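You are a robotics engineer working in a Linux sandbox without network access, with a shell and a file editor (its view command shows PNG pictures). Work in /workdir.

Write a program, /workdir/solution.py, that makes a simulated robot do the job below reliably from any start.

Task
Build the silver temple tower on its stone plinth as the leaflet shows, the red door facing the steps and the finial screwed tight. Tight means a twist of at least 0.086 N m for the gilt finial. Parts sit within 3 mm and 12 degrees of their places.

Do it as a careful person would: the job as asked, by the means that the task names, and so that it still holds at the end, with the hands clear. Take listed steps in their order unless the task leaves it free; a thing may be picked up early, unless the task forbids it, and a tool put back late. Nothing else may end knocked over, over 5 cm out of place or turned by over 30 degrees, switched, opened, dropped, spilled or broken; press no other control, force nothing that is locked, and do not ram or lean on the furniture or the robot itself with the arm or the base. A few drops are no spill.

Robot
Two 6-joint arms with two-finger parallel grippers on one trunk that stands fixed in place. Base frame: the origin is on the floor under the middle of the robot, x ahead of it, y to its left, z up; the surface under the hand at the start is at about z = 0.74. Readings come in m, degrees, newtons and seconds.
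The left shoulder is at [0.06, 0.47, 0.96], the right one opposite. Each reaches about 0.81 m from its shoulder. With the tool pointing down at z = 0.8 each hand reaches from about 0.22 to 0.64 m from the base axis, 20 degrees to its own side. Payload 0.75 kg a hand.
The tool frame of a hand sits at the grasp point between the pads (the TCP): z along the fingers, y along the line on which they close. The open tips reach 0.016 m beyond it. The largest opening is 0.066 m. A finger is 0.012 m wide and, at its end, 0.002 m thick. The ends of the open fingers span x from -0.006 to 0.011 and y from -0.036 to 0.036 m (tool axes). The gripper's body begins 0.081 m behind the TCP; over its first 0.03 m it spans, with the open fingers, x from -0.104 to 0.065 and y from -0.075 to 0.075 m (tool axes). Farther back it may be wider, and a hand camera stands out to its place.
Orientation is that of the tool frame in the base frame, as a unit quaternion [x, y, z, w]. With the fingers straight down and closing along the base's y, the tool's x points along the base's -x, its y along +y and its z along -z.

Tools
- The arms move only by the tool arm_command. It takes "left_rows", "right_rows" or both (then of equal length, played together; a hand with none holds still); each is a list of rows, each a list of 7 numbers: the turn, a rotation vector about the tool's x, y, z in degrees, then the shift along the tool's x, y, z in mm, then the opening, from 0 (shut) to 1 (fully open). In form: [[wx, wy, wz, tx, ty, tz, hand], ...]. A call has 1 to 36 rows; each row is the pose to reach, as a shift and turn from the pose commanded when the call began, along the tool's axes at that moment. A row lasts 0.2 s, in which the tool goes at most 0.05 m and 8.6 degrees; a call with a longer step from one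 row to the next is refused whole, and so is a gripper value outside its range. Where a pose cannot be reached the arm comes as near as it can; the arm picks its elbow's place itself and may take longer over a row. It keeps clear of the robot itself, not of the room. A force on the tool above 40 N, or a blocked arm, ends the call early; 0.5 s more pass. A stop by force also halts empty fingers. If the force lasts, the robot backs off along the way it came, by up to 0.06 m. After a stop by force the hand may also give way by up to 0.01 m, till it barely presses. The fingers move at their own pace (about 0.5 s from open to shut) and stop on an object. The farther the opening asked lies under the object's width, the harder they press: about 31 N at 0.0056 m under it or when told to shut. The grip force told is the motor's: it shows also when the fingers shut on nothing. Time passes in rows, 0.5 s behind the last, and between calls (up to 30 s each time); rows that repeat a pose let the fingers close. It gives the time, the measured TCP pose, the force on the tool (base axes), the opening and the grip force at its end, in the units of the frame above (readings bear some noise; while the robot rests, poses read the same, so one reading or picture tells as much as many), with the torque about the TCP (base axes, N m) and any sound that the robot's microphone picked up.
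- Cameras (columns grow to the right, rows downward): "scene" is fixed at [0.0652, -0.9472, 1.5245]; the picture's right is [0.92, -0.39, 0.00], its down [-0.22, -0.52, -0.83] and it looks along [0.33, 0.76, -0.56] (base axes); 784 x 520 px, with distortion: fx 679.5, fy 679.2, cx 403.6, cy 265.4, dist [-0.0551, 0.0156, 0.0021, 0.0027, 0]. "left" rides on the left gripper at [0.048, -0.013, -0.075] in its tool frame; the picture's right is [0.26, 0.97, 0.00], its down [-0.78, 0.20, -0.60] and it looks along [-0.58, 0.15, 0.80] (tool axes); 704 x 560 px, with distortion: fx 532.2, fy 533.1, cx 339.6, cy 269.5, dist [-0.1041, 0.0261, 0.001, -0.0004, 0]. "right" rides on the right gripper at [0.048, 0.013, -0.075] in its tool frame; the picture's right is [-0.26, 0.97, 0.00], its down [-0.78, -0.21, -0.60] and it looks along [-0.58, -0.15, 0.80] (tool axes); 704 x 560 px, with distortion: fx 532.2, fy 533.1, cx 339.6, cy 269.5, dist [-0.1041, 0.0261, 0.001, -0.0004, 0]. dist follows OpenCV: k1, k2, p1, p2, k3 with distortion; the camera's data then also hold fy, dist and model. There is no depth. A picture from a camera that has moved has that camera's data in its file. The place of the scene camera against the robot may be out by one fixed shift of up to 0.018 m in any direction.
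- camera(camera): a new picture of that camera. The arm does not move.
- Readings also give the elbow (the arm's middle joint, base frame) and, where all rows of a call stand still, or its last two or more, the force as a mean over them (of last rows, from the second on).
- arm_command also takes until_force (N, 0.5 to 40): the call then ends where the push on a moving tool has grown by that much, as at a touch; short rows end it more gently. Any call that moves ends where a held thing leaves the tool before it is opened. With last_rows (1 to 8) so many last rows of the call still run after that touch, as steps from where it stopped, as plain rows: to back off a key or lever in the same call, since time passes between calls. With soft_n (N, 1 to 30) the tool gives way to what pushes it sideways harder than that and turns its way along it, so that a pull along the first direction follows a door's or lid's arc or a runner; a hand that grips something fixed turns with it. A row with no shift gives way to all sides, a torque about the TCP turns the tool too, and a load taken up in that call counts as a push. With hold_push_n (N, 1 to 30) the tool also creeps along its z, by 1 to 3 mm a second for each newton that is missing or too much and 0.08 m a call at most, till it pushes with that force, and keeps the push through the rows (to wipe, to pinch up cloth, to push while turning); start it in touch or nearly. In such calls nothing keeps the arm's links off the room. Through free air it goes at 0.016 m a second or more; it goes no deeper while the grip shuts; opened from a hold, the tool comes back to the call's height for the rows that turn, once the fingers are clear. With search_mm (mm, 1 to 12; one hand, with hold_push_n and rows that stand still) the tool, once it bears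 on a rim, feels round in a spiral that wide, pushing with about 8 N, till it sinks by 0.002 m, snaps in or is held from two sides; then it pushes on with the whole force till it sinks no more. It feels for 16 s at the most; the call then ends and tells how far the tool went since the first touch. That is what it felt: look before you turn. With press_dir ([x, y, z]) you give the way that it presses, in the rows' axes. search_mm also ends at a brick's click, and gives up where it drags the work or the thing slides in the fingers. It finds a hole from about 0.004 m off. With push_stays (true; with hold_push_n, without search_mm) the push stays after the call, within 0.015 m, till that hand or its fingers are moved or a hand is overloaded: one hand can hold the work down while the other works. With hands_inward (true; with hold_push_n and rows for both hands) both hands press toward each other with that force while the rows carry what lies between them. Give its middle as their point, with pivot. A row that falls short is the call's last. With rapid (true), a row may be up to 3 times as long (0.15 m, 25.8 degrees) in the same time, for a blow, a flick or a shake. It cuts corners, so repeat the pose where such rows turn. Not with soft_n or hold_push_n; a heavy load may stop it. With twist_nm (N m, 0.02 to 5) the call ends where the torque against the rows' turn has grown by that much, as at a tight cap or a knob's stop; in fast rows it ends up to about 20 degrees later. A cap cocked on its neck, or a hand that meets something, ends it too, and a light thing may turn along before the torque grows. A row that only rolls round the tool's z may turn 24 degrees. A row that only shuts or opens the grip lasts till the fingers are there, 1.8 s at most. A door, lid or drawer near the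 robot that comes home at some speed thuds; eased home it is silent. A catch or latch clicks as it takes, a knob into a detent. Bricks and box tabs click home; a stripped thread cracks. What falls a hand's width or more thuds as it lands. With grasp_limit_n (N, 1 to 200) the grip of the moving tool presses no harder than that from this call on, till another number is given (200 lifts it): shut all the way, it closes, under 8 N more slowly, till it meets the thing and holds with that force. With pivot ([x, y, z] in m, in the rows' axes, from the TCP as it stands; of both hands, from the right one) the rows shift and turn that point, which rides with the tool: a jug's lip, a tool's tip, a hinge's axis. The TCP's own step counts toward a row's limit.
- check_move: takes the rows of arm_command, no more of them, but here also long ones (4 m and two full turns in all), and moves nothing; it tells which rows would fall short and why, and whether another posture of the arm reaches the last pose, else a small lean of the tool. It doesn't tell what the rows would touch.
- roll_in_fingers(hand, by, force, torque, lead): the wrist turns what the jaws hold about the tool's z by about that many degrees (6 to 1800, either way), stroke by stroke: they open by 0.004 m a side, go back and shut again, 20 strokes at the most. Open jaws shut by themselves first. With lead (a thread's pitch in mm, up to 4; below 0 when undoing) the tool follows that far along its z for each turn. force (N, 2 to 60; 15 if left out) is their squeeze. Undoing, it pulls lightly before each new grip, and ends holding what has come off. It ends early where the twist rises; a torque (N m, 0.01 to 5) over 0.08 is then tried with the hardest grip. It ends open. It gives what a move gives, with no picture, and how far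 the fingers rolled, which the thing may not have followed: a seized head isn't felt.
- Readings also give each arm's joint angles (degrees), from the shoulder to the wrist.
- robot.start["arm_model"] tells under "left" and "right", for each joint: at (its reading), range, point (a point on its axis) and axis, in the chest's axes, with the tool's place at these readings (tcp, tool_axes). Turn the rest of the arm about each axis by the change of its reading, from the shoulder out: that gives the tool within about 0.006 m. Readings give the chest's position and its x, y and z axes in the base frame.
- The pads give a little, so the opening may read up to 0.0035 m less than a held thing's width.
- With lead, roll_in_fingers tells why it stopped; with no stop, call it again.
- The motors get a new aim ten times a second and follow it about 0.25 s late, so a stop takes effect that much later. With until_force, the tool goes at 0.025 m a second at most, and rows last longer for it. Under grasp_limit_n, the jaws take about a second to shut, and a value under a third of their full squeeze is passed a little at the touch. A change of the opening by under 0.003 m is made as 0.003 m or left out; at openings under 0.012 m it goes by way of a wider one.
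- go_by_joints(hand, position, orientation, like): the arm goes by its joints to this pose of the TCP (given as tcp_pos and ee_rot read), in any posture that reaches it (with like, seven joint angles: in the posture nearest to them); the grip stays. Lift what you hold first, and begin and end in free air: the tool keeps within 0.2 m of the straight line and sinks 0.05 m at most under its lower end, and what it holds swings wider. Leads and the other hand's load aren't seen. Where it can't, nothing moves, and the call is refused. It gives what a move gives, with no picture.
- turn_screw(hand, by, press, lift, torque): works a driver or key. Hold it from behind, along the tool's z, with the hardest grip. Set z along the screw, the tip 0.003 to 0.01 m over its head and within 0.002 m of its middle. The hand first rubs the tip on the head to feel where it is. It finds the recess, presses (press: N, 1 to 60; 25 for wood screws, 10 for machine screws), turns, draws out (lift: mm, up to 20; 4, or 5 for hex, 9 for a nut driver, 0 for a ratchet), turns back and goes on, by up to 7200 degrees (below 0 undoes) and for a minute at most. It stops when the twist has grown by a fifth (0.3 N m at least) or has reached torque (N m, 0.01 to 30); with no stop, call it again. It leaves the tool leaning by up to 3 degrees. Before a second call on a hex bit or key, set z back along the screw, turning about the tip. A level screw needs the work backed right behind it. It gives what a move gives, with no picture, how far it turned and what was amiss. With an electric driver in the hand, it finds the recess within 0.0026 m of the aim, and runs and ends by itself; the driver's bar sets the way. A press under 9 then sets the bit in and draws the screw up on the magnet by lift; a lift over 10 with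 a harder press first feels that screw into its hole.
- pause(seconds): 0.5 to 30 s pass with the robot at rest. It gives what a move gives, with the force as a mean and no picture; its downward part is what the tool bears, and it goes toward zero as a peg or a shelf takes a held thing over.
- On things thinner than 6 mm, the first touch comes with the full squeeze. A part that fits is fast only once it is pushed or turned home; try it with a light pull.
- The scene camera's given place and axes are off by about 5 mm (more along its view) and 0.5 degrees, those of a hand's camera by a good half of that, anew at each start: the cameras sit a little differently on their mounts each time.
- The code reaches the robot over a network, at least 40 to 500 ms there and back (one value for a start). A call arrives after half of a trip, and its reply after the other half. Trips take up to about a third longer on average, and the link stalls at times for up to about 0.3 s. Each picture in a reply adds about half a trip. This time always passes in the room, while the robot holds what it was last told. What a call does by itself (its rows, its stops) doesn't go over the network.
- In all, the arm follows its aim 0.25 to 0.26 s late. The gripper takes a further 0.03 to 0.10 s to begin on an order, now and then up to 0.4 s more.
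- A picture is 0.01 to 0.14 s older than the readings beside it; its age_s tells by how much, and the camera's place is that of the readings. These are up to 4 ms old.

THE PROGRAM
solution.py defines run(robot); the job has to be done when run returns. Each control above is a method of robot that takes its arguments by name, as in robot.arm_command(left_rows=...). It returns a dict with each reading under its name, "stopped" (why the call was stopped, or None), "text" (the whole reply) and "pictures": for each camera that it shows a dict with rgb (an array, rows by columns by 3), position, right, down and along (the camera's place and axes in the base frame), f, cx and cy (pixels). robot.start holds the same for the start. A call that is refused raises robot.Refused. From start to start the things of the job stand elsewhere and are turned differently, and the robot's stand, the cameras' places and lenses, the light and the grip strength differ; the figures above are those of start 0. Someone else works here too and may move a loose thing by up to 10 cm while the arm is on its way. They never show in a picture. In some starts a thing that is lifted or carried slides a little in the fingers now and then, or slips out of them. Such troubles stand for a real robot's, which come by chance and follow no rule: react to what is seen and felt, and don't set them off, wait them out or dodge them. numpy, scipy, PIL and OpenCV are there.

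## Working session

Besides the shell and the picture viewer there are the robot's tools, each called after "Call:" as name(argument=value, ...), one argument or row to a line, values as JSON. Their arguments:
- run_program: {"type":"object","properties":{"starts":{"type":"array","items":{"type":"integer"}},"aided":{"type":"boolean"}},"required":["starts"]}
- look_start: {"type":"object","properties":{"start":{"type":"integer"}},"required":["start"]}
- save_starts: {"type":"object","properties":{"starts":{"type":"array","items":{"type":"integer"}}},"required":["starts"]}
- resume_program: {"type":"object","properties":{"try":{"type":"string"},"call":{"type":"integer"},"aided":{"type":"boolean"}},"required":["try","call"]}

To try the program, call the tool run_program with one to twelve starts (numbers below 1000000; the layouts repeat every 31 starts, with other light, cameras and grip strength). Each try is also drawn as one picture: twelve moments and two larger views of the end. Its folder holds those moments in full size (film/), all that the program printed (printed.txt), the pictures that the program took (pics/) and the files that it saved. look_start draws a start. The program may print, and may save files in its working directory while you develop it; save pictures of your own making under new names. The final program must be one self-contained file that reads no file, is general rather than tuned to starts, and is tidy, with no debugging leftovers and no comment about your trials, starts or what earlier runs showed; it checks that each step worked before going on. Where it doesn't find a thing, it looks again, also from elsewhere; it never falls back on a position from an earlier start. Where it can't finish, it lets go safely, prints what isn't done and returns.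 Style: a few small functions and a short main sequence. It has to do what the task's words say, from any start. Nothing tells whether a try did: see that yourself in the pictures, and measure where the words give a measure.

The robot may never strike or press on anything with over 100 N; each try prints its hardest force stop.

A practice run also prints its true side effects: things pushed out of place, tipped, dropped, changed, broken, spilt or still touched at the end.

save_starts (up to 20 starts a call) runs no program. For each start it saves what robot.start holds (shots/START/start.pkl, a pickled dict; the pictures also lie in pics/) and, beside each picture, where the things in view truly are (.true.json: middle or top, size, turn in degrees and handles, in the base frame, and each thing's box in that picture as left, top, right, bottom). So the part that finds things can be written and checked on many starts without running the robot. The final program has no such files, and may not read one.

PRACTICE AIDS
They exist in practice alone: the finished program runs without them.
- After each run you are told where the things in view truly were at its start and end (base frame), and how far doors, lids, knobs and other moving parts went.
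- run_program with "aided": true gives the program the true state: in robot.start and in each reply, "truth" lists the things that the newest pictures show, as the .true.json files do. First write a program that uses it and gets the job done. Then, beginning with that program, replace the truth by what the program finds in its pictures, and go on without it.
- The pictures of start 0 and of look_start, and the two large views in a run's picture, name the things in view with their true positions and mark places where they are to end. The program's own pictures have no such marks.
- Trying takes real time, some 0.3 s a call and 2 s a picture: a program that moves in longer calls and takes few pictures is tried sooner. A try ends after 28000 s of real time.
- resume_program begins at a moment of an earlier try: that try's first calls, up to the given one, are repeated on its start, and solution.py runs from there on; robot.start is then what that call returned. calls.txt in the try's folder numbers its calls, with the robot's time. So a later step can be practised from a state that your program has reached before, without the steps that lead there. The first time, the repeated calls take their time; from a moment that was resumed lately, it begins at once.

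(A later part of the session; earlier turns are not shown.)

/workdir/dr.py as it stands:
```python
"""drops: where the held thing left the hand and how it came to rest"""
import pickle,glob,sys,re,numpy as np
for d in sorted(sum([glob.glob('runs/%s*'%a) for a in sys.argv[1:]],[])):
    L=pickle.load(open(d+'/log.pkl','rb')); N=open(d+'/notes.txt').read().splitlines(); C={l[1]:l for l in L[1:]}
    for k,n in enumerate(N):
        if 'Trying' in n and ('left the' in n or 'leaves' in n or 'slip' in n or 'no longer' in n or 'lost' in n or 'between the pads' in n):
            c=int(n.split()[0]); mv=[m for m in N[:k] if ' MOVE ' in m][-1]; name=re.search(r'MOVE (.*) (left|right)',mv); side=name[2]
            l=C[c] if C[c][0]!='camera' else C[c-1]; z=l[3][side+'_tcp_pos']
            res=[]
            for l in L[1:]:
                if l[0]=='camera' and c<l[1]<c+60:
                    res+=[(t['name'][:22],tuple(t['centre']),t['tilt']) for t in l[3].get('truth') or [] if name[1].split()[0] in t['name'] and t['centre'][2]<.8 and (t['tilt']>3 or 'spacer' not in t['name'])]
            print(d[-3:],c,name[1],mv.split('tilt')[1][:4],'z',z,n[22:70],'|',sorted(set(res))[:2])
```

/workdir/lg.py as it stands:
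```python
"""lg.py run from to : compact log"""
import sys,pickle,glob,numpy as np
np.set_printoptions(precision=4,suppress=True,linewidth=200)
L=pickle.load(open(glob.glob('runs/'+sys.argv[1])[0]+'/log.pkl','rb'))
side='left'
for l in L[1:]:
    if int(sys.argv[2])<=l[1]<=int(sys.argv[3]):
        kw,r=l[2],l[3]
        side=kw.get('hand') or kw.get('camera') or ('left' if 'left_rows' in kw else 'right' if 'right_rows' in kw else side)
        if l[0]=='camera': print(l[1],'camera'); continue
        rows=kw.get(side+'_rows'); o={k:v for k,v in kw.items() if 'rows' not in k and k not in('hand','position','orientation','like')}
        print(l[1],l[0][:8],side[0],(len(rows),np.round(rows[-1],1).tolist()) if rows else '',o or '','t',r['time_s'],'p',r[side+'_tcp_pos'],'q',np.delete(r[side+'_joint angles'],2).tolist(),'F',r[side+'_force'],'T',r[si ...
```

Call:
run_program(
  starts=[229,224,169,223,238,239,240,243,258,257,233,253],
  aided=true,
)

```text
start 229: the program ran to its end; ended at 1823 s after 877 calls; force stops 0; side effects: none; picture: runs/031_start229/film.png
truly, at the start (base frame, m): stone plinth middle [0.472, 0.078, 0.851], turned -84.0 degrees; silver terrace middle [0.444, -0.08, 0.747], turned 29.0 degrees; silver shrine room middle [0.597, 0.243, 0.755], turned -152.0 degrees; widest silver roof middle [0.296, 0.441, 0.748], turned 99.0 degrees; gilt spacer middle [0.518, 0.197, 0.745], turned 175.0 degrees; wide silver roof middle [0.316, -0.145, 0.748], turned -128.0 degrees; gilt spacer middle [0.5, 0.272, 0.745], turned -166.0 degrees; medium silver roof middle [0.406, 0.195, 0.748], turned -137.0 degrees; gilt spacer middle [0.35, 0.0, 0.745], turned 66.0 degrees; narrow silver roof middle [0.293, 0.071, 0.748],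 turned 6.0 degrees; gilt spacer middle [0.32, 0.37, 0.745], turned -180.0 degrees; narrowest silver roof middle [0.251, 0.187, 0.748], turned 162.0 degrees; silver crown block middle [0.342, -0.065, 0.745], turned 171.0 degrees; gilt finial middle [0.349, 0.314, 0.749], turned 2.0 degrees; small brass gear middle [0.357, 0.595, 0.752], turned -90.0 degrees; yellow calico mop middle [0.325, -0.255, 0.748], turned -90.0 degrees
truly, at the end (base frame, m): stone plinth middle [0.407, 0.089, 0.851], turned -84.0 degrees; silver terrace middle [0.415, 0.09, 0.775], turned 5.0 degrees; widest silver roof middle [0.416, 0.09, 0.82], turned 5.0 degrees; wide silver roof middle [0.416, 0.089, 0.848], turned -85.0 degrees; medium silver roof middle [0.416, 0.089, 0.876], turned -85.0 degrees; narrow silver roof middle [0.416, 0.09, 0.904], turned -85.0 degrees; narrowest silver roof middle [0.415, 0.089, 0.932], turned -177.0 degrees; silver crown block middle [0.415, 0.089, 0.946], turned 2.0 degrees; gilt finial middle [0.416, 0.09, 0.969], turned 40.0 degrees; green polish stick middle [0.259, -0.462, 0.767], turned -79.0 degrees; tan polish stick middle [0.259, -0.398, 0.767], turned -86.0 degrees; purple rouge mop middle [0.325, -0.465, 0.748], turned -90.0 degrees; blue polish stick middle [0.259, -0.334, 0.767], turned -93.0 degrees; black bristle mop middle [0.325, -0.395, 0.748], turned -90.0 degrees; knurled steel nut middle [0.272, 0.59, 0.753], turned -90.0 degrees; small brass gear middle [0.357, 0.595, 0.752], turned -90.0 degrees
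876 The tower is built and the finial is tight.

start 224: the program ran to its end; ended at 1325 s after 590 calls; force stops 0; side effects: tw roof is still touched; picture: runs/031_start224/film.png
truly, at the start (base frame, m): stone plinth middle [0.476, -0.097, 0.851], turned -1.0 degrees; silver terrace middle [0.513, 0.071, 0.747], turned -72.0 degrees; silver shrine room middle [0.543, 0.211, 0.755], turned -45.0 degrees; widest silver roof middle [0.384, 0.312, 0.748], turned -118.0 degrees; gilt spacer middle [0.378, 0.037, 0.745], turned 119.0 degrees; wide silver roof middle [0.341, -0.181, 0.748], turned 97.0 degrees; gilt spacer middle [0.329, 0.152, 0.745], turned 124.0 degrees; medium silver roof middle [0.615, 0.003, 0.748], turned 162.0 degrees; gilt spacer middle [0.353, 0.095, 0.745], turned -2.0 degrees; narrow silver roof middle [0.593, -0.149, 0.748], turned -71.0 degrees; gilt spacer middle [0.437, 0.102, 0.745], turned -31.0 degrees; narrowest silver roof middle [0.429, 0.016, 0.748], turned 116.0 degrees; silver crown block middle [0.3, -0.103, 0.745], turned -139.0 degrees; gilt finial middle [0.391, 0.156, 0.749], turned 171.0 degrees; red polish stick middle [0.309, -0.37, 0.767], turned -100.0 degrees; yellow calico mop middle [0.375, -0.355, 0.748], turned -90.0 degrees
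truly, at the end (base frame, m): stone plinth middle [0.428, -0.123, 0.851], turned -1.0 degrees; silver terrace middle [0.427, -0.114, 0.775], turned 89.0 degrees; silver shrine room middle [0.428, -0.114, 0.797], turned -2.0 degrees; widest silver roof middle [0.091, 0.094, 0.148], turned 148.0 degrees; gilt spacer middle [0.378, 0.037, 0.745], turned 119.0 degrees; wide silver roof middle [0.315, -0.216, 0.748], turned -167.0 degrees; gilt spacer middle [0.329, 0.152, 0.745], turned 124.0 degrees; medium silver roof middle [0.615, 0.003, 0.748], turned 162.0 degrees; gilt spacer middle [0.353, 0.095, 0.745], turned -2.0 degrees; narrow silver roof middle [0.593, -0.149, 0.748], turned -71.0 degrees; gilt spacer middle [0.437, 0.102, 0.745], turned -31.0 degrees; narrowest silver roof middle [0.429, 0.016, 0.748], turned 116.0 degrees; silver crown block middle [0.3, -0.103, 0.745], turned -139.0 degrees; gilt finial middle [0.391, 0.156, 0.749], turned 171.0 degrees; blue polish stick middle [0.309, -0.434, 0.767], turned -93.0 degrees; red polish stick middle [0.309, -0.37, 0.767], turned -100.0 degrees
268   [call 268 arm_command stopped: stopped in row 7 (right hand): the held thing left the tool; the commanded pose is now the measured one]
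268 Trying again, as stopped in row 7 (right hand): the held thing left the tool; the commanded pose is now the measured one.
321 Trying again, as the widest roof is not to be seen.
373 Trying again, as the widest roof is not to be seen.
425 Trying again, as the widest roof is not to be seen.
477 Trying again, as the widest roof is not to be seen.
529 Trying again, as the widest roof is not to be seen.
581 Trying again, as the widest roof is not to be seen.
589 Not done: the widest roof is not on the tower, the spacer is not on the tower, the wide roof is not on the tower, the spacer is not on the tower, the medium roof is not on the tower, the spacer is not on the tower, the narrow roof is not on the tower, the spacer is not on the tower, the narrowest roof is not on the tower, the crown block is not on the tower, the finial is not on the tower, the fin

start 169: the program ran to its end; ended at 2505 s after 1369 calls; force stops 1, the hardest at 40 N; side effects: none; picture: runs/031_start169/film.png
truly, at the start (base frame, m): stone plinth middle [0.418, 0.015, 0.851], turned 180.0 degrees; silver terrace middle [0.481, -0.224, 0.747], turned -128.0 degrees; silver shrine room middle [0.271, 0.169, 0.755], turned -53.0 degrees; widest silver roof middle [0.48, 0.276, 0.748], turned -139.0 degrees; gilt spacer middle [0.495, 0.409, 0.745], turned 11.0 degrees; wide silver roof middle [0.532, -0.064, 0.748], turned 3.0 degrees; gilt spacer middle [0.442, 0.144, 0.745], turned 75.0 degrees; medium silver roof middle [0.313, -0.047, 0.748], turned -46.0 degrees; gilt spacer middle [0.248, -0.133, 0.745], turned 163.0 degrees; narrow silver roof middle [0.341, -0.124, 0.748], turned -57.0 degrees; gilt spacer middle [0.593, 0.041, 0.745], turned -170.0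 degrees; narrowest silver roof middle [0.247, 0.075, 0.748], turned -99.0 degrees; silver crown block middle [0.577, 0.1, 0.745], turned -168.0 degrees; gilt finial middle [0.386, 0.195, 0.749], turned 21.0 degrees; yellow calico mop middle [0.325, -0.305, 0.748], turned -90.0 degrees; red polish stick middle [0.259, -0.32, 0.767], turned -100.0 degrees
truly, at the end (base frame, m): stone plinth middle [0.37, 0.064, 0.851], turned 180.0 degrees; silver terrace middle [0.369, 0.055, 0.775], turned 179.0 degrees; widest silver roof middle [0.37, 0.055, 0.82], turned 90.0 degrees; wide silver roof middle [0.369, 0.055, 0.848], turned 89.0 degrees; medium silver roof middle [0.369, 0.055, 0.876], turned -1.0 degrees; narrow silver roof middle [0.369, 0.055, 0.904], turned -92.0 degrees; narrowest silver roof middle [0.369, 0.055, 0.932], turned 86.0 degrees; silver crown block middle [0.369, 0.055, 0.946], turned 175.0 degrees; gilt finial middle [0.37, 0.055, 0.969], turned -56.0 degrees; tan polish stick middle [0.259, -0.448, 0.767], turned -86.0 degrees; blue polish stick middle [0.259, -0.384, 0.767], turned -93.0 degrees; green polish stick middle [0.259, -0.512, 0.767], turned -79.0 degrees; black bristle mop middle [0.325, -0.445, 0.748], turned -90.0 degrees; red polish stick middle [0.259, -0.32, 0.767], turned -100.0 degrees; purple rouge mop middle [0.325, -0.515, 0.748], turned -90.0 degrees; white finishing mop middle [0.325, -0.375, 0.748], turned -90.0 degrees
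413 Trying again, as the spacer is not between the pads, which are 0 mm apart.
851   [call 851 arm_command stopped: stopped in row 8 (left hand): the force on the tool passed its limit at 40 N (the readings are from after the stop); the commanded pose is now the measured one]
1368 The tower is built and the finial is tight.

start 223: the program ran to its end; ended at 1924 s after 1111 calls; force stops 0; side effects: none; picture: runs/031_start223/film.png
truly, at the start (base frame, m): stone plinth middle [0.402, 0.05, 0.851], turned 172.0 degrees; silver terrace middle [0.586, -0.19, 0.747], turned -178.0 degrees; silver shrine room middle [0.526, 0.097, 0.755], turned 150.0 degrees; widest silver roof middle [0.473, 0.187, 0.748], turned 177.0 degrees; gilt spacer middle [0.534, 0.149, 0.745], turned -22.0 degrees; wide silver roof middle [0.218, 0.067, 0.748], turned -82.0 degrees; gilt spacer middle [0.359, 0.149, 0.745], turned -112.0 degrees; medium silver roof middle [0.487, 0.414, 0.748], turned 96.0 degrees; gilt spacer middle [0.474, -0.071, 0.745], turned 9.0 degrees; narrow silver roof middle [0.455, -0.155, 0.748], turned -40.0 degrees; gilt spacer middle [0.492, -0.007, 0.745], turned 169.0 degrees; narrowest silver roof middle [0.212, -0.184, 0.748], turned 169.0 degrees; silver crown block middle [0.303, 0.095, 0.745], turned 4.0 degrees; gilt finial middle [0.332, -0.055, 0.749], turned 147.0 degrees; steel roller middle [0.41, 0.575, 0.765], turned -2.0 degrees; leaflet middle [0.716, 0.18, 0.873], turned -92.0 degrees
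truly, at the end (base frame, m): stone plinth middle [0.402, 0.091, 0.851], turned 172.0 degrees; silver terrace middle [0.401, 0.081, 0.775], turned -99.0 degrees; silver shrine room middle [0.401, 0.082, 0.797], turned 171.0 degrees; widest silver roof middle [0.4, 0.082, 0.82], turned -99.0 degrees; gilt spacer middle [0.4, 0.082, 0.89], turned 81.0 degrees; wide silver roof middle [0.401, 0.082, 0.848], turned 81.0 degrees; gilt spacer middle [0.4, 0.082, 0.862], turned -9.0 degrees; medium silver roof middle [0.4, 0.082, 0.876], turned -99.0 degrees; gilt spacer middle [0.4, 0.082, 0.918], turned 81.0 degrees; narrow silver roof middle [0.4, 0.082, 0.904], turned -99.0 degrees; gilt spacer middle [0.401, 0.082, 0.834], turned 175.0 degrees; narrowest silver roof middle [0.4, 0.082, 0.932], turned 80.0 degrees; silver crown block middle [0.4, 0.082, 0.946], turned -11.0 degrees; gilt finial middle [0.401, 0.082, 0.969], turned -13.0 degrees; tan polish stick middle [0.209, -0.448, 0.767], turned -86.0 degrees; green polish stick middle [0.209, -0.512, 0.767], turned -79.0 degrees
1110 The tower is built and the finial is tight.

start 238: the program ran to its end; ended at 2043 s after 1157 calls; force stops 0; side effects: none; picture: runs/031_start238/film.png
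truly, at the start (base frame, m): stone plinth middle [0.431, 0.021, 0.851], turned -76.0 degrees; silver terrace middle [0.493, -0.153, 0.747], turned -132.0 degrees; silver shrine room middle [0.308, 0.184, 0.755], turned 9.0 degrees; widest silver roof middle [0.267, 0.063, 0.748], turned -56.0 degrees; gilt spacer middle [0.552, 0.101, 0.745], turned -80.0 degrees; wide silver roof middle [0.589, -0.096, 0.748], turned 2.0 degrees; gilt spacer middle [0.238, 0.226, 0.745], turned -137.0 degrees; medium silver roof middle [0.551, 0.188, 0.748], turned 79.0 degrees; gilt spacer middle [0.261, -0.03, 0.745], turned 179.0 degrees; narrow silver roof middle [0.351, -0.145, 0.748], turned 176.0 degrees; gilt spacer middle [0.344, 0.12, 0.745], turned -144.0 degrees; narrowest silver roof middle [0.612, 0.015, 0.748], turned 178.0 degrees; silver crown block middle [0.409, -0.238, 0.745], turned -22.0 degrees; gilt finial middle [0.497, 0.281, 0.749], turned 99.0 degrees; yellow calico mop middle [0.325, -0.355, 0.748], turned -90.0 degrees; red polish stick middle [0.259, -0.37, 0.767], turned -100.0 degrees
truly, at the end (base frame, m): stone plinth middle [0.341, -0.044, 0.851], turned -80.0 degrees; silver terrace middle [0.35, -0.042, 0.775], turned -170.0 degrees; widest silver roof middle [0.35, -0.043, 0.82], turned 10.0 degrees; wide silver roof middle [0.35, -0.042, 0.848], turned 10.0 degrees; medium silver roof middle [0.35, -0.042, 0.876], turned 100.0 degrees; narrow silver roof middle [0.35, -0.042, 0.904], turned 99.0 degrees; narrowest silver roof middle [0.35, -0.042, 0.932], turned 97.0 degrees; silver crown block middle [0.35, -0.042, 0.946], turned -173.0 degrees; gilt finial middle [0.35, -0.042, 0.969], turned 89.0 degrees; blue polish stick middle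 [0.259, -0.434, 0.767], turned -93.0 degrees; tan polish stick middle [0.259, -0.498, 0.767], turned -86.0 degrees; red polish stick middle [0.259, -0.37, 0.767], turned -100.0 degrees; white finishing mop middle [0.325, -0.425, 0.748], turned -90.0 degrees; black bristle mop middle [0.325, -0.495, 0.748], turned -90.0 degrees; knurled steel nut middle [0.272, 0.49, 0.753], turned -90.0 degrees; yellow calico mop middle [0.325, -0.355, 0.748], turned -90.0 degrees
145   [call 145 arm_command stopped: stopped in row 9 (left hand): the held thing left the tool; the commanded pose is now the measured one]
145 Trying again, as stopped in row 9 (left hand): the held thing left the tool; the commanded pose is now the measured one.
611   [call 611 arm_command stopped: stopped in row 7 (right hand): the held thing left the tool; the commanded pose is now the measured one]
611 Trying again, as stopped in row 7 (right hand): the held thing left the tool; the commanded pose is now the measured one.
1156 The tower is built and the finial is tight.

start 239: the program ran to its end; ended at 1791 s after 1038 calls; force stops 0; side effects: none; picture: runs/031_start239/film.png
truly, at the start (base frame, m): stone plinth middle [0.419, 0.052, 0.851], turned -98.0 degrees; silver terrace middle [0.454, -0.132, 0.747], turned -24.0 degrees; silver shrine room middle [0.569, -0.202, 0.755], turned 74.0 degrees; widest silver roof middle [0.435, 0.258, 0.748], turned -143.0 degrees; gilt spacer middle [0.544, 0.132, 0.745], turned 49.0 degrees; wide silver roof middle [0.451, -0.311, 0.748], turned -58.0 degrees; gilt spacer middle [0.662, 0.189, 0.745], turned 55.0 degrees; medium silver roof middle [0.414, 0.17, 0.748], turned -78.0 degrees; gilt spacer middle [0.374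, -0.151, 0.745], turned 62.0 degrees; narrow silver roof middle [0.503, -0.231, 0.748], turned 68.0 degrees; gilt spacer middle [0.27, 0.009, 0.745], turned -99.0 degrees; narrowest silver roof middle [0.613, -0.033, 0.748], turned -103.0 degrees; silver crown block middle [0.593, -0.084, 0.745], turned -9.0 degrees; gilt finial middle [0.261, -0.105, 0.749], turned 130.0 degrees
truly, at the end (base frame, m): stone plinth middle [0.37, 0.078, 0.851], turned -98.0 degrees; silver terrace middle [0.379, 0.077, 0.775], turned -9.0 degrees; widest silver roof middle [0.379, 0.077, 0.82], turned 81.0 degrees; wide silver roof middle [0.379, 0.077, 0.848], turned 171.0 degrees; medium silver roof middle [0.379, 0.077, 0.876], turned -9.0 degrees; narrow silver roof middle [0.379, 0.077, 0.904], turned 80.0 degrees; narrowest silver roof middle [0.379, 0.076, 0.932], turned -101.0 degrees; silver crown block middle [0.379, 0.076, 0.946], turned 77.0 degrees; gilt finial middle [0.379, 0.076, 0.969], turned 41.0 degrees; red polish stick middle [0.259, -0.42, 0.767], turned -100.0 degrees; blue polish stick middle [0.259, -0.484, 0.767], turned -93.0 degrees; knurled steel nut middle [0.272, 0.44, 0.753], turned -90.0 degrees; knurled steel nut middle [0.272, 0.495, 0.753], turned -90.0 degrees; small brass gear middle [0.357, 0.445, 0.752], turned -90.0 degrees; tan polish stick middle [0.259, -0.548, 0.767], turned -86.0 degrees; white finishing mop middle [0.325, -0.475, 0.748], turned -90.0 degrees
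1037 The tower is built and the finial is tight.

start 240: the program ran to its end; ended at 1797 s after 1001 calls; force stops 0; side effects: none; picture: runs/031_start240/film.png
truly, at the start (base frame, m): stone plinth middle [0.41, -0.05, 0.851], turned 83.0 degrees; silver terrace middle [0.488, 0.111, 0.747], turned -135.0 degrees; silver shrine room middle [0.455, 0.237, 0.755], turned -64.0 degrees; widest silver roof middle [0.365, 0.289, 0.748], turned 172.0 degrees; gilt spacer middle [0.383, 0.056, 0.745], turned 156.0 degrees; wide silver roof middle [0.534, -0.276, 0.748], turned -136.0 degrees; gilt spacer middle [0.629, 0.25, 0.745], turned -50.0 degrees; medium silver roof middle [0.294, 0.108, 0.748], turned 2.0 degrees; gilt spacer middle [0.23, -0.006, 0.745], turned -167.0 degrees; narrow silver roof middle [0.324, -0.274, 0.748], turned -68.0 degrees; gilt spacer middle [0.62, -0.019, 0.745], turned -12.0 degrees; narrowest silver roof middle [0.493, -0.208, 0.748], turned 176.0 degrees; silver crown block middle [0.331, -0.161, 0.745], turned 145.0 degrees; gilt finial middle [0.407, -0.172, 0.749], turned 137.0 degrees; yellow calico mop middle [0.325, -0.405, 0.748], turned -90.0 degrees
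truly, at the end (base frame, m): stone plinth middle [0.383, -0.065, 0.851], turned 84.0 degrees; silver terrace middle [0.374, -0.064, 0.775], turned 84.0 degrees; silver shrine room middle [0.374, -0.064, 0.797], turned 84.0 degrees; widest silver roof middle [0.374, -0.064, 0.82], turned -6.0 degrees; wide silver roof middle [0.374, -0.063, 0.848], turned -96.0 degrees; gilt spacer middle [0.374, -0.063, 0.918], turned 172.0 degrees; medium silver roof middle [0.374, -0.063, 0.876], turned 84.0 degrees; narrow silver roof middle [0.374, -0.063, 0.904], turned 83.0 degrees; gilt spacer middle [0.374, -0.063, 0.89], turned -6.0 degrees; narrowest silver roof middle [0.374, -0.063, 0.932], turned 171.0 degrees; silver crown block middle [0.374, -0.063, 0.946], turned -10.0 degrees; gilt finial middle [0.374, -0.064, 0.969], turned -149.0 degrees; red polish stick middle [0.259, -0.42, 0.767], turned -100.0 degrees; knurled steel nut middle [0.272, 0.44, 0.753], turned -90.0 degrees; knurled steel nut middle [0.272, 0.495, 0.753], turned -90.0 degrees; yellow calico mop middle [0.325, -0.405, 0.748], turned -90.0 degrees
121 Trying again, as the shrine room has shifted in the fingers.
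1000 The tower is built and the finial is tight.

start 243: the program ran to its end; ended at 2377 s after 1186 calls; force stops 0; side effects: none; picture: runs/031_start243/film.png
truly, at the start (base frame, m): stone plinth middle [0.439, -0.02, 0.851], turned -2.0 degrees; silver terrace middle [0.557, -0.171, 0.747], turned 75.0 degrees; silver shrine room middle [0.303, -0.058, 0.755], turned 77.0 degrees; widest silver roof middle [0.294, 0.102, 0.748], turned -5.0 degrees; gilt spacer middle [0.588, 0.132, 0.745], turned 20.0 degrees; wide silver roof middle [0.317, -0.177, 0.748], turned 60.0 degrees; gilt spacer middle [0.569, 0.211, 0.745], turned 11.0 degrees; medium silver roof middle [0.378, 0.207, 0.748], turned -133.0 degrees; gilt spacer middle [0.408, -0.149, 0.745], turned -142.0 degrees; narrow silver roof middle [0.548, -0.077, 0.748], turned 21.0 degrees; gilt spacer middle [0.647, 0.238, 0.745], turned 169.0 degrees; narrowest silver roof middle [0.386, -0.231, 0.748], turned -70.0 degrees; silver crown block middle [0.6, -0.039, 0.745], turned -5.0 degrees; gilt finial middle [0.412, 0.288, 0.749], turned 16.0 degrees; red polish stick middle [0.309, -0.37, 0.767], turned -100.0 degrees; yellow calico mop middle [0.375, -0.355, 0.748], turned -90.0 degrees
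truly, at the end (base frame, m): stone plinth middle [0.407, 0.088, 0.851], turned -1.0 degrees; silver terrace middle [0.408, 0.097, 0.775], turned 88.0 degrees; widest silver roof middle [0.407, 0.097, 0.82], turned -92.0 degrees; wide silver roof middle [0.407, 0.097, 0.848], turned -2.0 degrees; medium silver roof middle [0.407, 0.096, 0.876], turned -92.0 degrees; narrow silver roof middle [0.408, 0.097, 0.904], turned 88.0 degrees; narrowest silver roof middle [0.408, 0.097, 0.932], turned 177.0 degrees; silver crown block middle [0.407, 0.097, 0.946], turned -4.0 degrees; gilt finial middle [0.407, 0.097, 0.969], turned 176.0 degrees; blue polish stick middle [0.309, -0.434, 0.767], turned -93.0 degrees; tan polish stick middle [0.309, -0.498, 0.767], turned -86.0 degrees; red polish stick middle [0.309, -0.37, 0.767], turned -100.0 degrees; knurled steel nut middle [0.322, 0.49, 0.753], turned -90.0 degrees; green polish stick middle [0.309, -0.562, 0.767], turned -79.0 degrees; knurled steel nut middle [0.322, 0.545, 0.753], turned -90.0 degrees; white finishing mop middle [0.375, -0.425, 0.748], turned -90.0 degrees
377 Trying again, as the spacer is not between the pads, which are 0 mm apart.
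585 Trying again, as the narrow roof has been pushed back in the fingers.
1185 The tower is built and the finial is tight.

start 258: the program ran to its end; ended at 1826 s after 894 calls; force stops 0; side effects: none; picture: runs/031_start258/film.png
truly, at the start (base frame, m): stone plinth middle [0.383, -0.073, 0.851], turned -179.0 degrees; silver terrace middle [0.544, -0.237, 0.747], turned -128.0 degrees; silver shrine room middle [0.25, 0.016, 0.755], turned -153.0 degrees; widest silver roof middle [0.583, 0.046, 0.748], turned 133.0 degrees; gilt spacer middle [0.346, 0.139, 0.745], turned 31.0 degrees; wide silver roof middle [0.242, -0.247, 0.748], turned 30.0 degrees; gilt spacer middle [0.482, 0.011, 0.745], turned 81.0 degrees; medium silver roof middle [0.518, 0.315, 0.748], turned 68.0 degrees; gilt spacer middle [0.393, -0.197, 0.745], turned 54.0 degrees; narrow silver roof middle [0.322, -0.203, 0.748], turned -142.0 degrees; gilt spacer middle [0.389, 0.294, 0.745], turned -140.0 degrees; narrowest silver roof middle [0.549, 0.123, 0.748], turned 73.0 degrees; silver crown block middle [0.29, 0.189, 0.745], turned -45.0 degrees; gilt finial middle [0.607, -0.105, 0.749], turned -35.0 degrees; yellow calico mop middle [0.325, -0.405, 0.748], turned -90.0 degrees; red polish stick middle [0.259, -0.42, 0.767], turned -100.0 degrees
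truly, at the end (base frame, m): stone plinth middle [0.362, -0.052, 0.851], turned -178.0 degrees; silver terrace middle [0.363, -0.061, 0.775], turned -178.0 degrees; widest silver roof middle [0.362, -0.061, 0.82], turned 92.0 degrees; wide silver roof middle [0.363, -0.061, 0.848], turned -178.0 degrees; medium silver roof middle [0.363, -0.061, 0.876], turned -89.0 degrees; narrow silver roof middle [0.363, -0.061, 0.904], turned 91.0 degrees; gilt spacer middle [0.363, -0.061, 0.918], turned 90.0 degrees; narrowest silver roof middle [0.363, -0.061, 0.932], turned 0.0 degrees; silver crown block middle [0.362, -0.061, 0.946], turned 88.0 degrees; gilt finial middle [0.362, -0.061, 0.969], turned -25.0 degrees; red polish stick middle [0.259, -0.42, 0.767], turned -100.0 degrees; blue polish stick middle [0.259, -0.484, 0.767], turned -93.0 degrees; knurled steel nut middle [0.272, 0.44, 0.753], turned -90.0 degrees; tan polish stick middle [0.259, -0.548, 0.767], turned -86.0 degrees; white finishing mop middle [0.325, -0.475, 0.748], turned -90.0 degrees; yellow calico mop middle [0.325, -0.405, 0.748], turned -90.0 degrees
893 The tower is built and the finial is tight.

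start 257: the program ran to its end; ended at 1877 s after 1044 calls; force stops 0; side effects: none; picture: runs/031_start257/film.png
truly, at the start (base frame, m): stone plinth middle [0.352, 0.173, 0.851], turned 75.0 degrees; silver terrace middle [0.439, 0.043, 0.747], turned -99.0 degrees; silver shrine room middle [0.467, 0.198, 0.755], turned 5.0 degrees; widest silver roof middle [0.291, 0.3, 0.748], turned 28.0 degrees; gilt spacer middle [0.463, 0.124, 0.745], turned 157.0 degrees; wide silver roof middle [0.204, -0.114, 0.748], turned -4.0 degrees; gilt spacer middle [0.52, 0.03, 0.745], turned -87.0 degrees; medium silver roof middle [0.219, 0.084, 0.748], turned -6.0 degrees; gilt spacer middle [0.492, -0.089, 0.745], turned -125.0 degrees; narrow silver roof middle [0.257, -0.223, 0.748], turned -70.0 degrees; gilt spacer middle [0.296, 0.001, 0.745], turned 93.0 degrees; narrowest silver roof middle [0.371, 0.0, 0.748], turned 160.0 degrees; silver crown block middle [0.33, -0.083, 0.745], turned 104.0 degrees; gilt finial middle [0.217, 0.019, 0.749], turned 107.0 degrees; yellow calico mop middle [0.275, -0.355, 0.748], turned -90.0 degrees; red polish stick middle [0.209, -0.37, 0.767], turned -100.0 degrees
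truly, at the end (base frame, m): stone plinth middle [0.352, 0.171, 0.851], turned 74.0 degrees; silver terrace middle [0.344, 0.174, 0.775], turned -16.0 degrees; widest silver roof middle [0.343, 0.173, 0.82], turned 74.0 degrees; wide silver roof middle [0.343, 0.173, 0.848], turned -16.0 degrees; medium silver roof middle [0.343, 0.173, 0.876], turned 75.0 degrees; narrow silver roof middle [0.343, 0.173, 0.904], turned -16.0 degrees; narrowest silver roof middle [0.343, 0.173, 0.932], turned 163.0 degrees; silver crown block middle [0.343, 0.173, 0.946], turned 162.0 degrees; gilt finial middle [0.343, 0.174, 0.969], turned -168.0 degrees; blue polish stick middle [0.209, -0.434, 0.767], turned -93.0 degrees; tan polish stick middle [0.209, -0.498, 0.767], turned -86.0 degrees; red polish stick middle [0.209, -0.37, 0.767], turned -100.0 degrees; steel roller middle [0.41, 0.525, 0.765], turned -2.0 degrees; small brass gear middle [0.307, 0.495, 0.752], turned -90.0 degrees; white finishing mop middle [0.275, -0.425, 0.748], turned -90.0 degrees; knurled steel nut middle [0.222, 0.49, 0.753], turned -90.0 degrees
611 Trying again, as the hand does not get to the finial.
691 Trying again, as the hand does not get to the finial.
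1042 The tower is built and the finial is tight.

start 233: the program ran to its end; ended at 2428 s after 1320 calls; force stops 0; side effects: none; picture: runs/031_start233/film.png
truly, at the start (base frame, m): stone plinth middle [0.546, 0.041, 0.851], turned -136.0 degrees; silver terrace middle [0.528, -0.108, 0.747], turned 170.0 degrees; silver shrine room middle [0.425, -0.099, 0.755], turned -105.0 degrees; widest silver roof middle [0.651, 0.191, 0.748], turned 18.0 degrees; gilt spacer middle [0.342, 0.131, 0.745], turned -155.0 degrees; wide silver roof middle [0.417, 0.015, 0.748], turned -6.0 degrees; gilt spacer middle [0.63, -0.154, 0.745], turned -59.0 degrees; medium silver roof middle [0.36, -0.188, 0.748], turned 79.0 degrees; gilt spacer middle [0.399, -0.3, 0.745], turned -79.0 degrees; narrow silver roof middle [0.572, -0.21, 0.748], turned 88.0 degrees; gilt spacer middle [0.286, -0.051, 0.745], turned -129.0 degrees; narrowest silver roof middle [0.55, 0.158, 0.748], turned -99.0 degrees; silver crown block middle [0.437, 0.27, 0.745], turned 26.0 degrees; gilt finial middle [0.396, 0.104, 0.749], turned -149.0 degrees; red polish stick middle [0.309, -0.37, 0.767], turned -100.0 degrees; yellow calico mop middle [0.375, -0.355, 0.748], turned -90.0 degrees
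truly, at the end (base frame, m): stone plinth middle [0.467, 0.161, 0.851], turned -146.0 degrees; silver terrace middle [0.471, 0.153, 0.775], turned -148.0 degrees; widest silver roof middle [0.472, 0.153, 0.82], turned 123.0 degrees; wide silver roof middle [0.472, 0.153, 0.848], turned 33.0 degrees; medium silver roof middle [0.472, 0.153, 0.876], turned -147.0 degrees; narrow silver roof middle [0.472, 0.153, 0.904], turned -148.0 degrees; narrowest silver roof middle [0.472, 0.153, 0.932], turned 31.0 degrees; silver crown block middle [0.472, 0.153, 0.946], turned -59.0 degrees; gilt finial middle [0.472, 0.153, 0.969], turned 9.0 degrees; blue polish stick middle [0.309, -0.434, 0.767], turned -93.0 degrees; tan polish stick middle [0.309, -0.498, 0.767], turned -86.0 degrees; red polish stick middle [0.309, -0.37, 0.767], turned -100.0 degrees; knurled steel nut middle [0.322, 0.49, 0.753], turned -90.0 degrees; knurled steel nut middle [0.322, 0.545, 0.753], turned -90.0 degrees; white finishing mop middle [0.375, -0.425, 0.748], turned -90.0 degrees; black bristle mop middle [0.375, -0.495, 0.748], turned -90.0 degrees
74   [call 74 arm_command stopped: stopped in row 5 (left hand): the held thing left the tool; the commanded pose is now the measured one]
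74 Trying again, as stopped in row 5 (left hand): the held thing left the tool; the commanded pose is now the measured one.
159   [call 159 arm_command stopped: stopped in row 7 (right hand): the held thing left the tool; the commanded pose is now the measured one]
159 Trying again, as stopped in row 7 (right hand): the held thing left the tool; the commanded pose is now the measured one.
247   [call 247 arm_command stopped: stopped in row 17 (left hand): the held thing left the tool; the commanded pose is now the measured one]
247 Trying again, as stopped in row 17 (left hand): the held thing left the tool; the commanded pose is now the measured one.
378 Trying again, as the shrine room is not where it should be.
976 Trying again, as the spacer sticks on the rod.
1319 The tower is built and the finial is tight.

start 253: the program ran to its end; ended at 1911 s after 1019 calls; force stops 1, the hardest at 40 N; side effects: none; picture: runs/031_start253/film.png
truly, at the start (base frame, m): stone plinth middle [0.465, 0.051, 0.851], turned -176.0 degrees; silver terrace middle [0.609, -0.027, 0.747], turned 24.0 degrees; silver shrine room middle [0.617, 0.064, 0.755], turned -10.0 degrees; widest silver roof middle [0.622, 0.285, 0.748], turned 132.0 degrees; gilt spacer middle [0.467, -0.062, 0.745], turned 18.0 degrees; wide silver roof middle [0.537, -0.224, 0.748], turned 97.0 degrees; gilt spacer middle [0.357, 0.222, 0.745], turned -123.0 degrees; medium silver roof middle [0.295, -0.03, 0.748], turned -138.0 degrees; gilt spacer middle [0.552, -0.162, 0.745], turned 17.0 degrees; narrow silver roof middle [0.643, -0.192, 0.748], turned -128.0 degrees; gilt spacer middle [0.416, 0.257, 0.745], turned -155.0 degrees; narrowest silver roof middle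 [0.358, -0.152, 0.748], turned -163.0 degrees; silver crown block middle [0.444, -0.169, 0.745], turned -100.0 degrees; gilt finial middle [0.43, -0.257, 0.749], turned -53.0 degrees; small brass gear middle [0.407, 0.445, 0.752], turned -90.0 degrees
truly, at the end (base frame, m): stone plinth middle [0.364, 0.076, 0.851], turned -176.0 degrees; silver terrace middle [0.365, 0.067, 0.775], turned 94.0 degrees; widest silver roof middle [0.365, 0.068, 0.82], turned 4.0 degrees; wide silver roof middle [0.365, 0.068, 0.848], turned 94.0 degrees; medium silver roof middle [0.365, 0.068, 0.876], turned -176.0 degrees; narrow silver roof middle [0.365, 0.068, 0.904], turned -88.0 degrees; narrowest silver roof middle [0.365, 0.068, 0.932], turned -179.0 degrees; silver crown block middle [0.365, 0.068, 0.946], turned -89.0 degrees; gilt finial middle [0.365, 0.067, 0.969], turned -22.0 degrees; knurled steel nut middle [0.322, 0.44, 0.753], turned -90.0 degrees; knurled steel nut middle [0.322, 0.495, 0.753], turned -90.0 degrees; knurled steel nut middle [0.322, 0.55, 0.753], turned -90.0 degrees; yellow calico mop middle [0.375, -0.405, 0.748], turned -90.0 degrees; small brass gear middle [0.407, 0.445, 0.752], turned -90.0 degrees; small brass gear middle [0.407, 0.52, 0.752], turned -90.0 degrees; knurled steel nut middle [0.322, 0.605, 0.753], turned -90.0 degrees
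133   [call 133 arm_command stopped: stopped in row 4 (left hand): the force on the tool passed its limit at 40 N (the readings are from after the stop); the commanded pose is now the measured one]
304 Trying again, as the spacer is not to be seen on the tower.
366   [call 366 arm_command stopped: stopped in row 7 (right hand): the held thing left the tool; the commanded pose is now the measured one]
366 Trying again, as stopped in row 7 (right hand): the held thing left the tool; the commanded pose is now the measured one.
1018 The tower is built and the finial is tight.
```

```bash
cd /workdir && python3 dr.py 031 | cut -c1-200; grep -v " over \| lower \| sink " runs/031_start224/notes.txt | awk '$1>=205 && $1<275' | cut -c1-150; python3 lg.py 031_start224 255 270 | cut -c1-260
```

```text
169 413 spacer  37  z [0.4478, 0.1523, 0.7611] the spacer is not between the pads, which are 0  | []
224 268 widest roof  37  z [0.2382, 0.0403, 0.8102] stopped in row 7 (right hand): the held thing le | [('widest silver roof', (0.091, 0.094, 0.148), 180)]
233 74 narrowest roof  15  z [0.4795, 0.1585, 0.8069] stopped in row 5 (left hand): the held thing lef | [('narrowest silver roof', (0.567, 0.255, 0.748), 0)]
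233 159 terrace  15  z [0.523, -0.1146, 0.8179] stopped in row 7 (right hand): the held thing le | [('silver terrace', (0.526, -0.108, 0.747), 0)]
233 247 terrace  33  z [0.4031, -0.0295, 0.8501] stopped in row 17 (left hand): the held thing le | [('silver terrace', (0.426, -0.054, 0.747), 0)]
238 145 shrine room  15  z [0.3033, 0.1785, 0.8232] stopped in row 9 (left hand): the held thing lef | [('silver shrine room', (0.308, 0.184, 0.755), 0)]
238 611 narrow roof  37  z [0.3514, -0.157, 0.8148] stopped in row 7 (right hand): the held thing le | [('narrow silver roof', (0.35, -0.146, 0.748), 0), ('narrowest silver roof', (0.612, 0.015, 0.748
243 377 spacer  37  z [0.5694, 0.2197, 0.7577] the spacer is not between the pads, which are 0  | []
253 366 wide roof  37  z [0.5361, -0.231, 0.8134] stopped in row 7 (right hand): the held thing le | [('wide silver roof', (0.538, -0.215, 0.748), 0)]
 205 held [-0.  -0.   0.1  0.1  0.  -0. ] 1.41
 213 held [ 0.   0.  -0.4 -0.4 -0.  -0. ] 1.42
 230 refit plinth [-0.2  0.1  0.   0.   0.   0.1] 0.64
 230 sits shrine [0.03] 0.03
 230 MOVE widest roof left tilt 15 0 [0.388 0.311 0.748] -> [0.32 0.03 0.74]
 235 refit widest roof [-0.7  0.2  0.   0.   0.   0.1] 1.08
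 241 at grasp [ 0.4  0.2 -0.8 -0.1  0.   0. ]
 252 MOVE widest roof right tilt 37 0 [0.32  0.03  0.748] -> [ 0.432 -0.115  0.812]
 257 refit widest roof [ 0.  -0.   0.   0.   0.  -0.1] 1.07
 264 at grasp [-1.4  0.   0.6  0.1 -0.2 -0. ]
 267 held [ 0.1 -1.1  1.9 -0.8 -0.  -0. ] 0.7
 268   [call 268 arm_command stopped: stopped in row 7 (right hand): the held thing left the tool; the commanded pose is now the measured one]
 268 Trying again, as stopped in row 7 (right hand): the held thing left the tool; the commanded pose is now the measured one.
255 arm_comm r (20, [-10.1, 48.6, 92.1, 94.1, 476.4, 306.0, 1.0])  t 529.1 p [0.3147, 0.0202, 0.8146] q [54.5, 36.4, 93.0, 48.6, 31.0, 99.9] F [-9.0, -12.3, 3.3] T [0.0, -0.14, -0.12] op 0.0657 0.1    
256 arm_comm r (2, [0.0, 0.0, 0.0, -0.0, 0.0, 0.0, 1.0])  t 530.1 p [0.3148, 0.0204, 0.8147] q [54.5, 36.5, 92.9, 48.6, 31.0, 99.9] F [-7.2, -9.2, 4.7] T [0.0, -0.12, -0.08] op 0.0657 0.0    
257 camera
258 arm_comm r (3, [0.0, 0.0, 0.0, -0.0, 0.0, 0.0, 1.0])  t 531.7 p [0.3149, 0.0206, 0.8147] q [54.5, 36.5, 92.9, 48.6, 31.0, 99.9] F [-5.5, -8.1, 4.7] T [0.03, -0.09, -0.03] op 0.0657 0.1    
259 arm_comm r (8, [0.1, 0.4, -0.2, -27.8, -1.0, 38.8, 1.0])  t 534.0 p [0.3116, 0.0231, 0.7668] q [54.8, 42.6, 92.6, 57.9, 27.5, 90.0] F [-7.2, -10.7, 7.4] T [-0.11, 0.22, 0.27] op 0.0657 0.1    
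260 arm_comm r (4, [0.4, -0.2, -0.0, -0.5, -1.4, 0.1, 1.0])  t 535.5 p [0.3115, 0.0235, 0.7668] q [54.9, 42.7, 92.5, 57.6, 27.5, 90.0] F [-8.5, -12.3, 4.9] T [0.09, -0.17, -0.17] op 0.0657 0.1    
261 arm_comm r (4, [-1.3, 1.8, -0.8, 18.4, 5.3, -14.9, 1.0])  t 537.0 p [0.3126, 0.0253, 0.7686] q [55.0, 42.7, 92.0, 56.8, 27.6, 91.2] F [-1.7, -1.7, -7.8] T [0.09, -0.24, -0.26] op 0.0657 0.1    
262 arm_comm r (4, [-0.2, -0.3, 0.3, -5.0, 0.5, -0.3, 1.0])  t 538.5 p [0.313, 0.0263, 0.7701] q [54.9, 42.6, 92.0, 57.6, 27.6, 90.1] F [8.0, 12.6, -8.0] T [-0.05, -0.03, 0.12] op 0.0657 0.1    
263 arm_comm r (4, [0.1, -0.1, 0.4, -1.3, -0.8, 0.2, 1.0])  t 540.0 p [0.3128, 0.0248, 0.7691] q [54.9, 42.6, 92.1, 57.0, 27.6, 91.1] F [5.1, 8.3, -8.4] T [0.02, 0.23, 0.12] op 0.0657 0.1    
264 arm_comm r (5, [0.9, -1.2, 0.4, -21.1, -2.9, 23.2, 1.0])  t 541.6 p [0.3119, 0.0238, 0.7551] q [54.9, 44.3, 92.1, 59.6, 26.9, 87.9] F [-7.2, -9.7, 6.8] T [-0.04, 0.25, 0.25] op 0.0657 0.0    
265 arm_comm r (3, [0.0, 0.0, 0.0, 0.0, 0.0, 0.0, 0.0])  t 543.3 p [0.3128, 0.0243, 0.7551] q [54.9, 44.4, 91.9, 59.2, 26.8, 88.3] F [-6.1, -8.4, 6.1] T [-0.07, -0.02, 0.06] op 0.0568 32.5    
266 arm_comm r (8, [-0.6, 0.4, -0.8, 44.3, 0.3, -62.2, 0.0])  t 545.6 p [0.3109, 0.0203, 0.8137] q [54.9, 36.2, 93.5, 48.7, 30.7, 99.7] F [8.7, 12.9, -9.5] T [0.12, -0.23, -0.2] op 0.0568 33.3    
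267 camera
268 arm_comm r (20, [21.4, -12.0, -141.3, 18.9, -41.8, -48.1, 0.0])  t 548.7 p [0.2382, 0.0403, 0.8102] q [63.1, 36.2, 92.1, 39.5, 34.5, 78.1] F [1.4, 2.9, 1.6] T [-0.15, 0.08, 0.17] op 0.0 25.6 thud stopped in row 7 (right hand): the held thing left the tool;
269 go_by_jo l   t 549.6 p [0.3078, 0.4496, 1.1336] q [4.8, -35.3, 110.6, -0.1, 80.2, -0.1] F [-6.4, 2.8, -8.5] T [-0.09, -0.18, -0.06] op 0.0659 0.0    
270 arm_comm l (3, [-0.0, -0.0, 0.0, -0.0, 0.0, -0.0, 1.0])  t 550.9 p [0.3079, 0.4496, 1.134] q [4.8, -35.3, 110.5, -0.1, 80.2, -0.1] F [-6.6, 2.0, -8.8] T [-0.11, -0.16, -0.03] op 0.0659 0.1    
```

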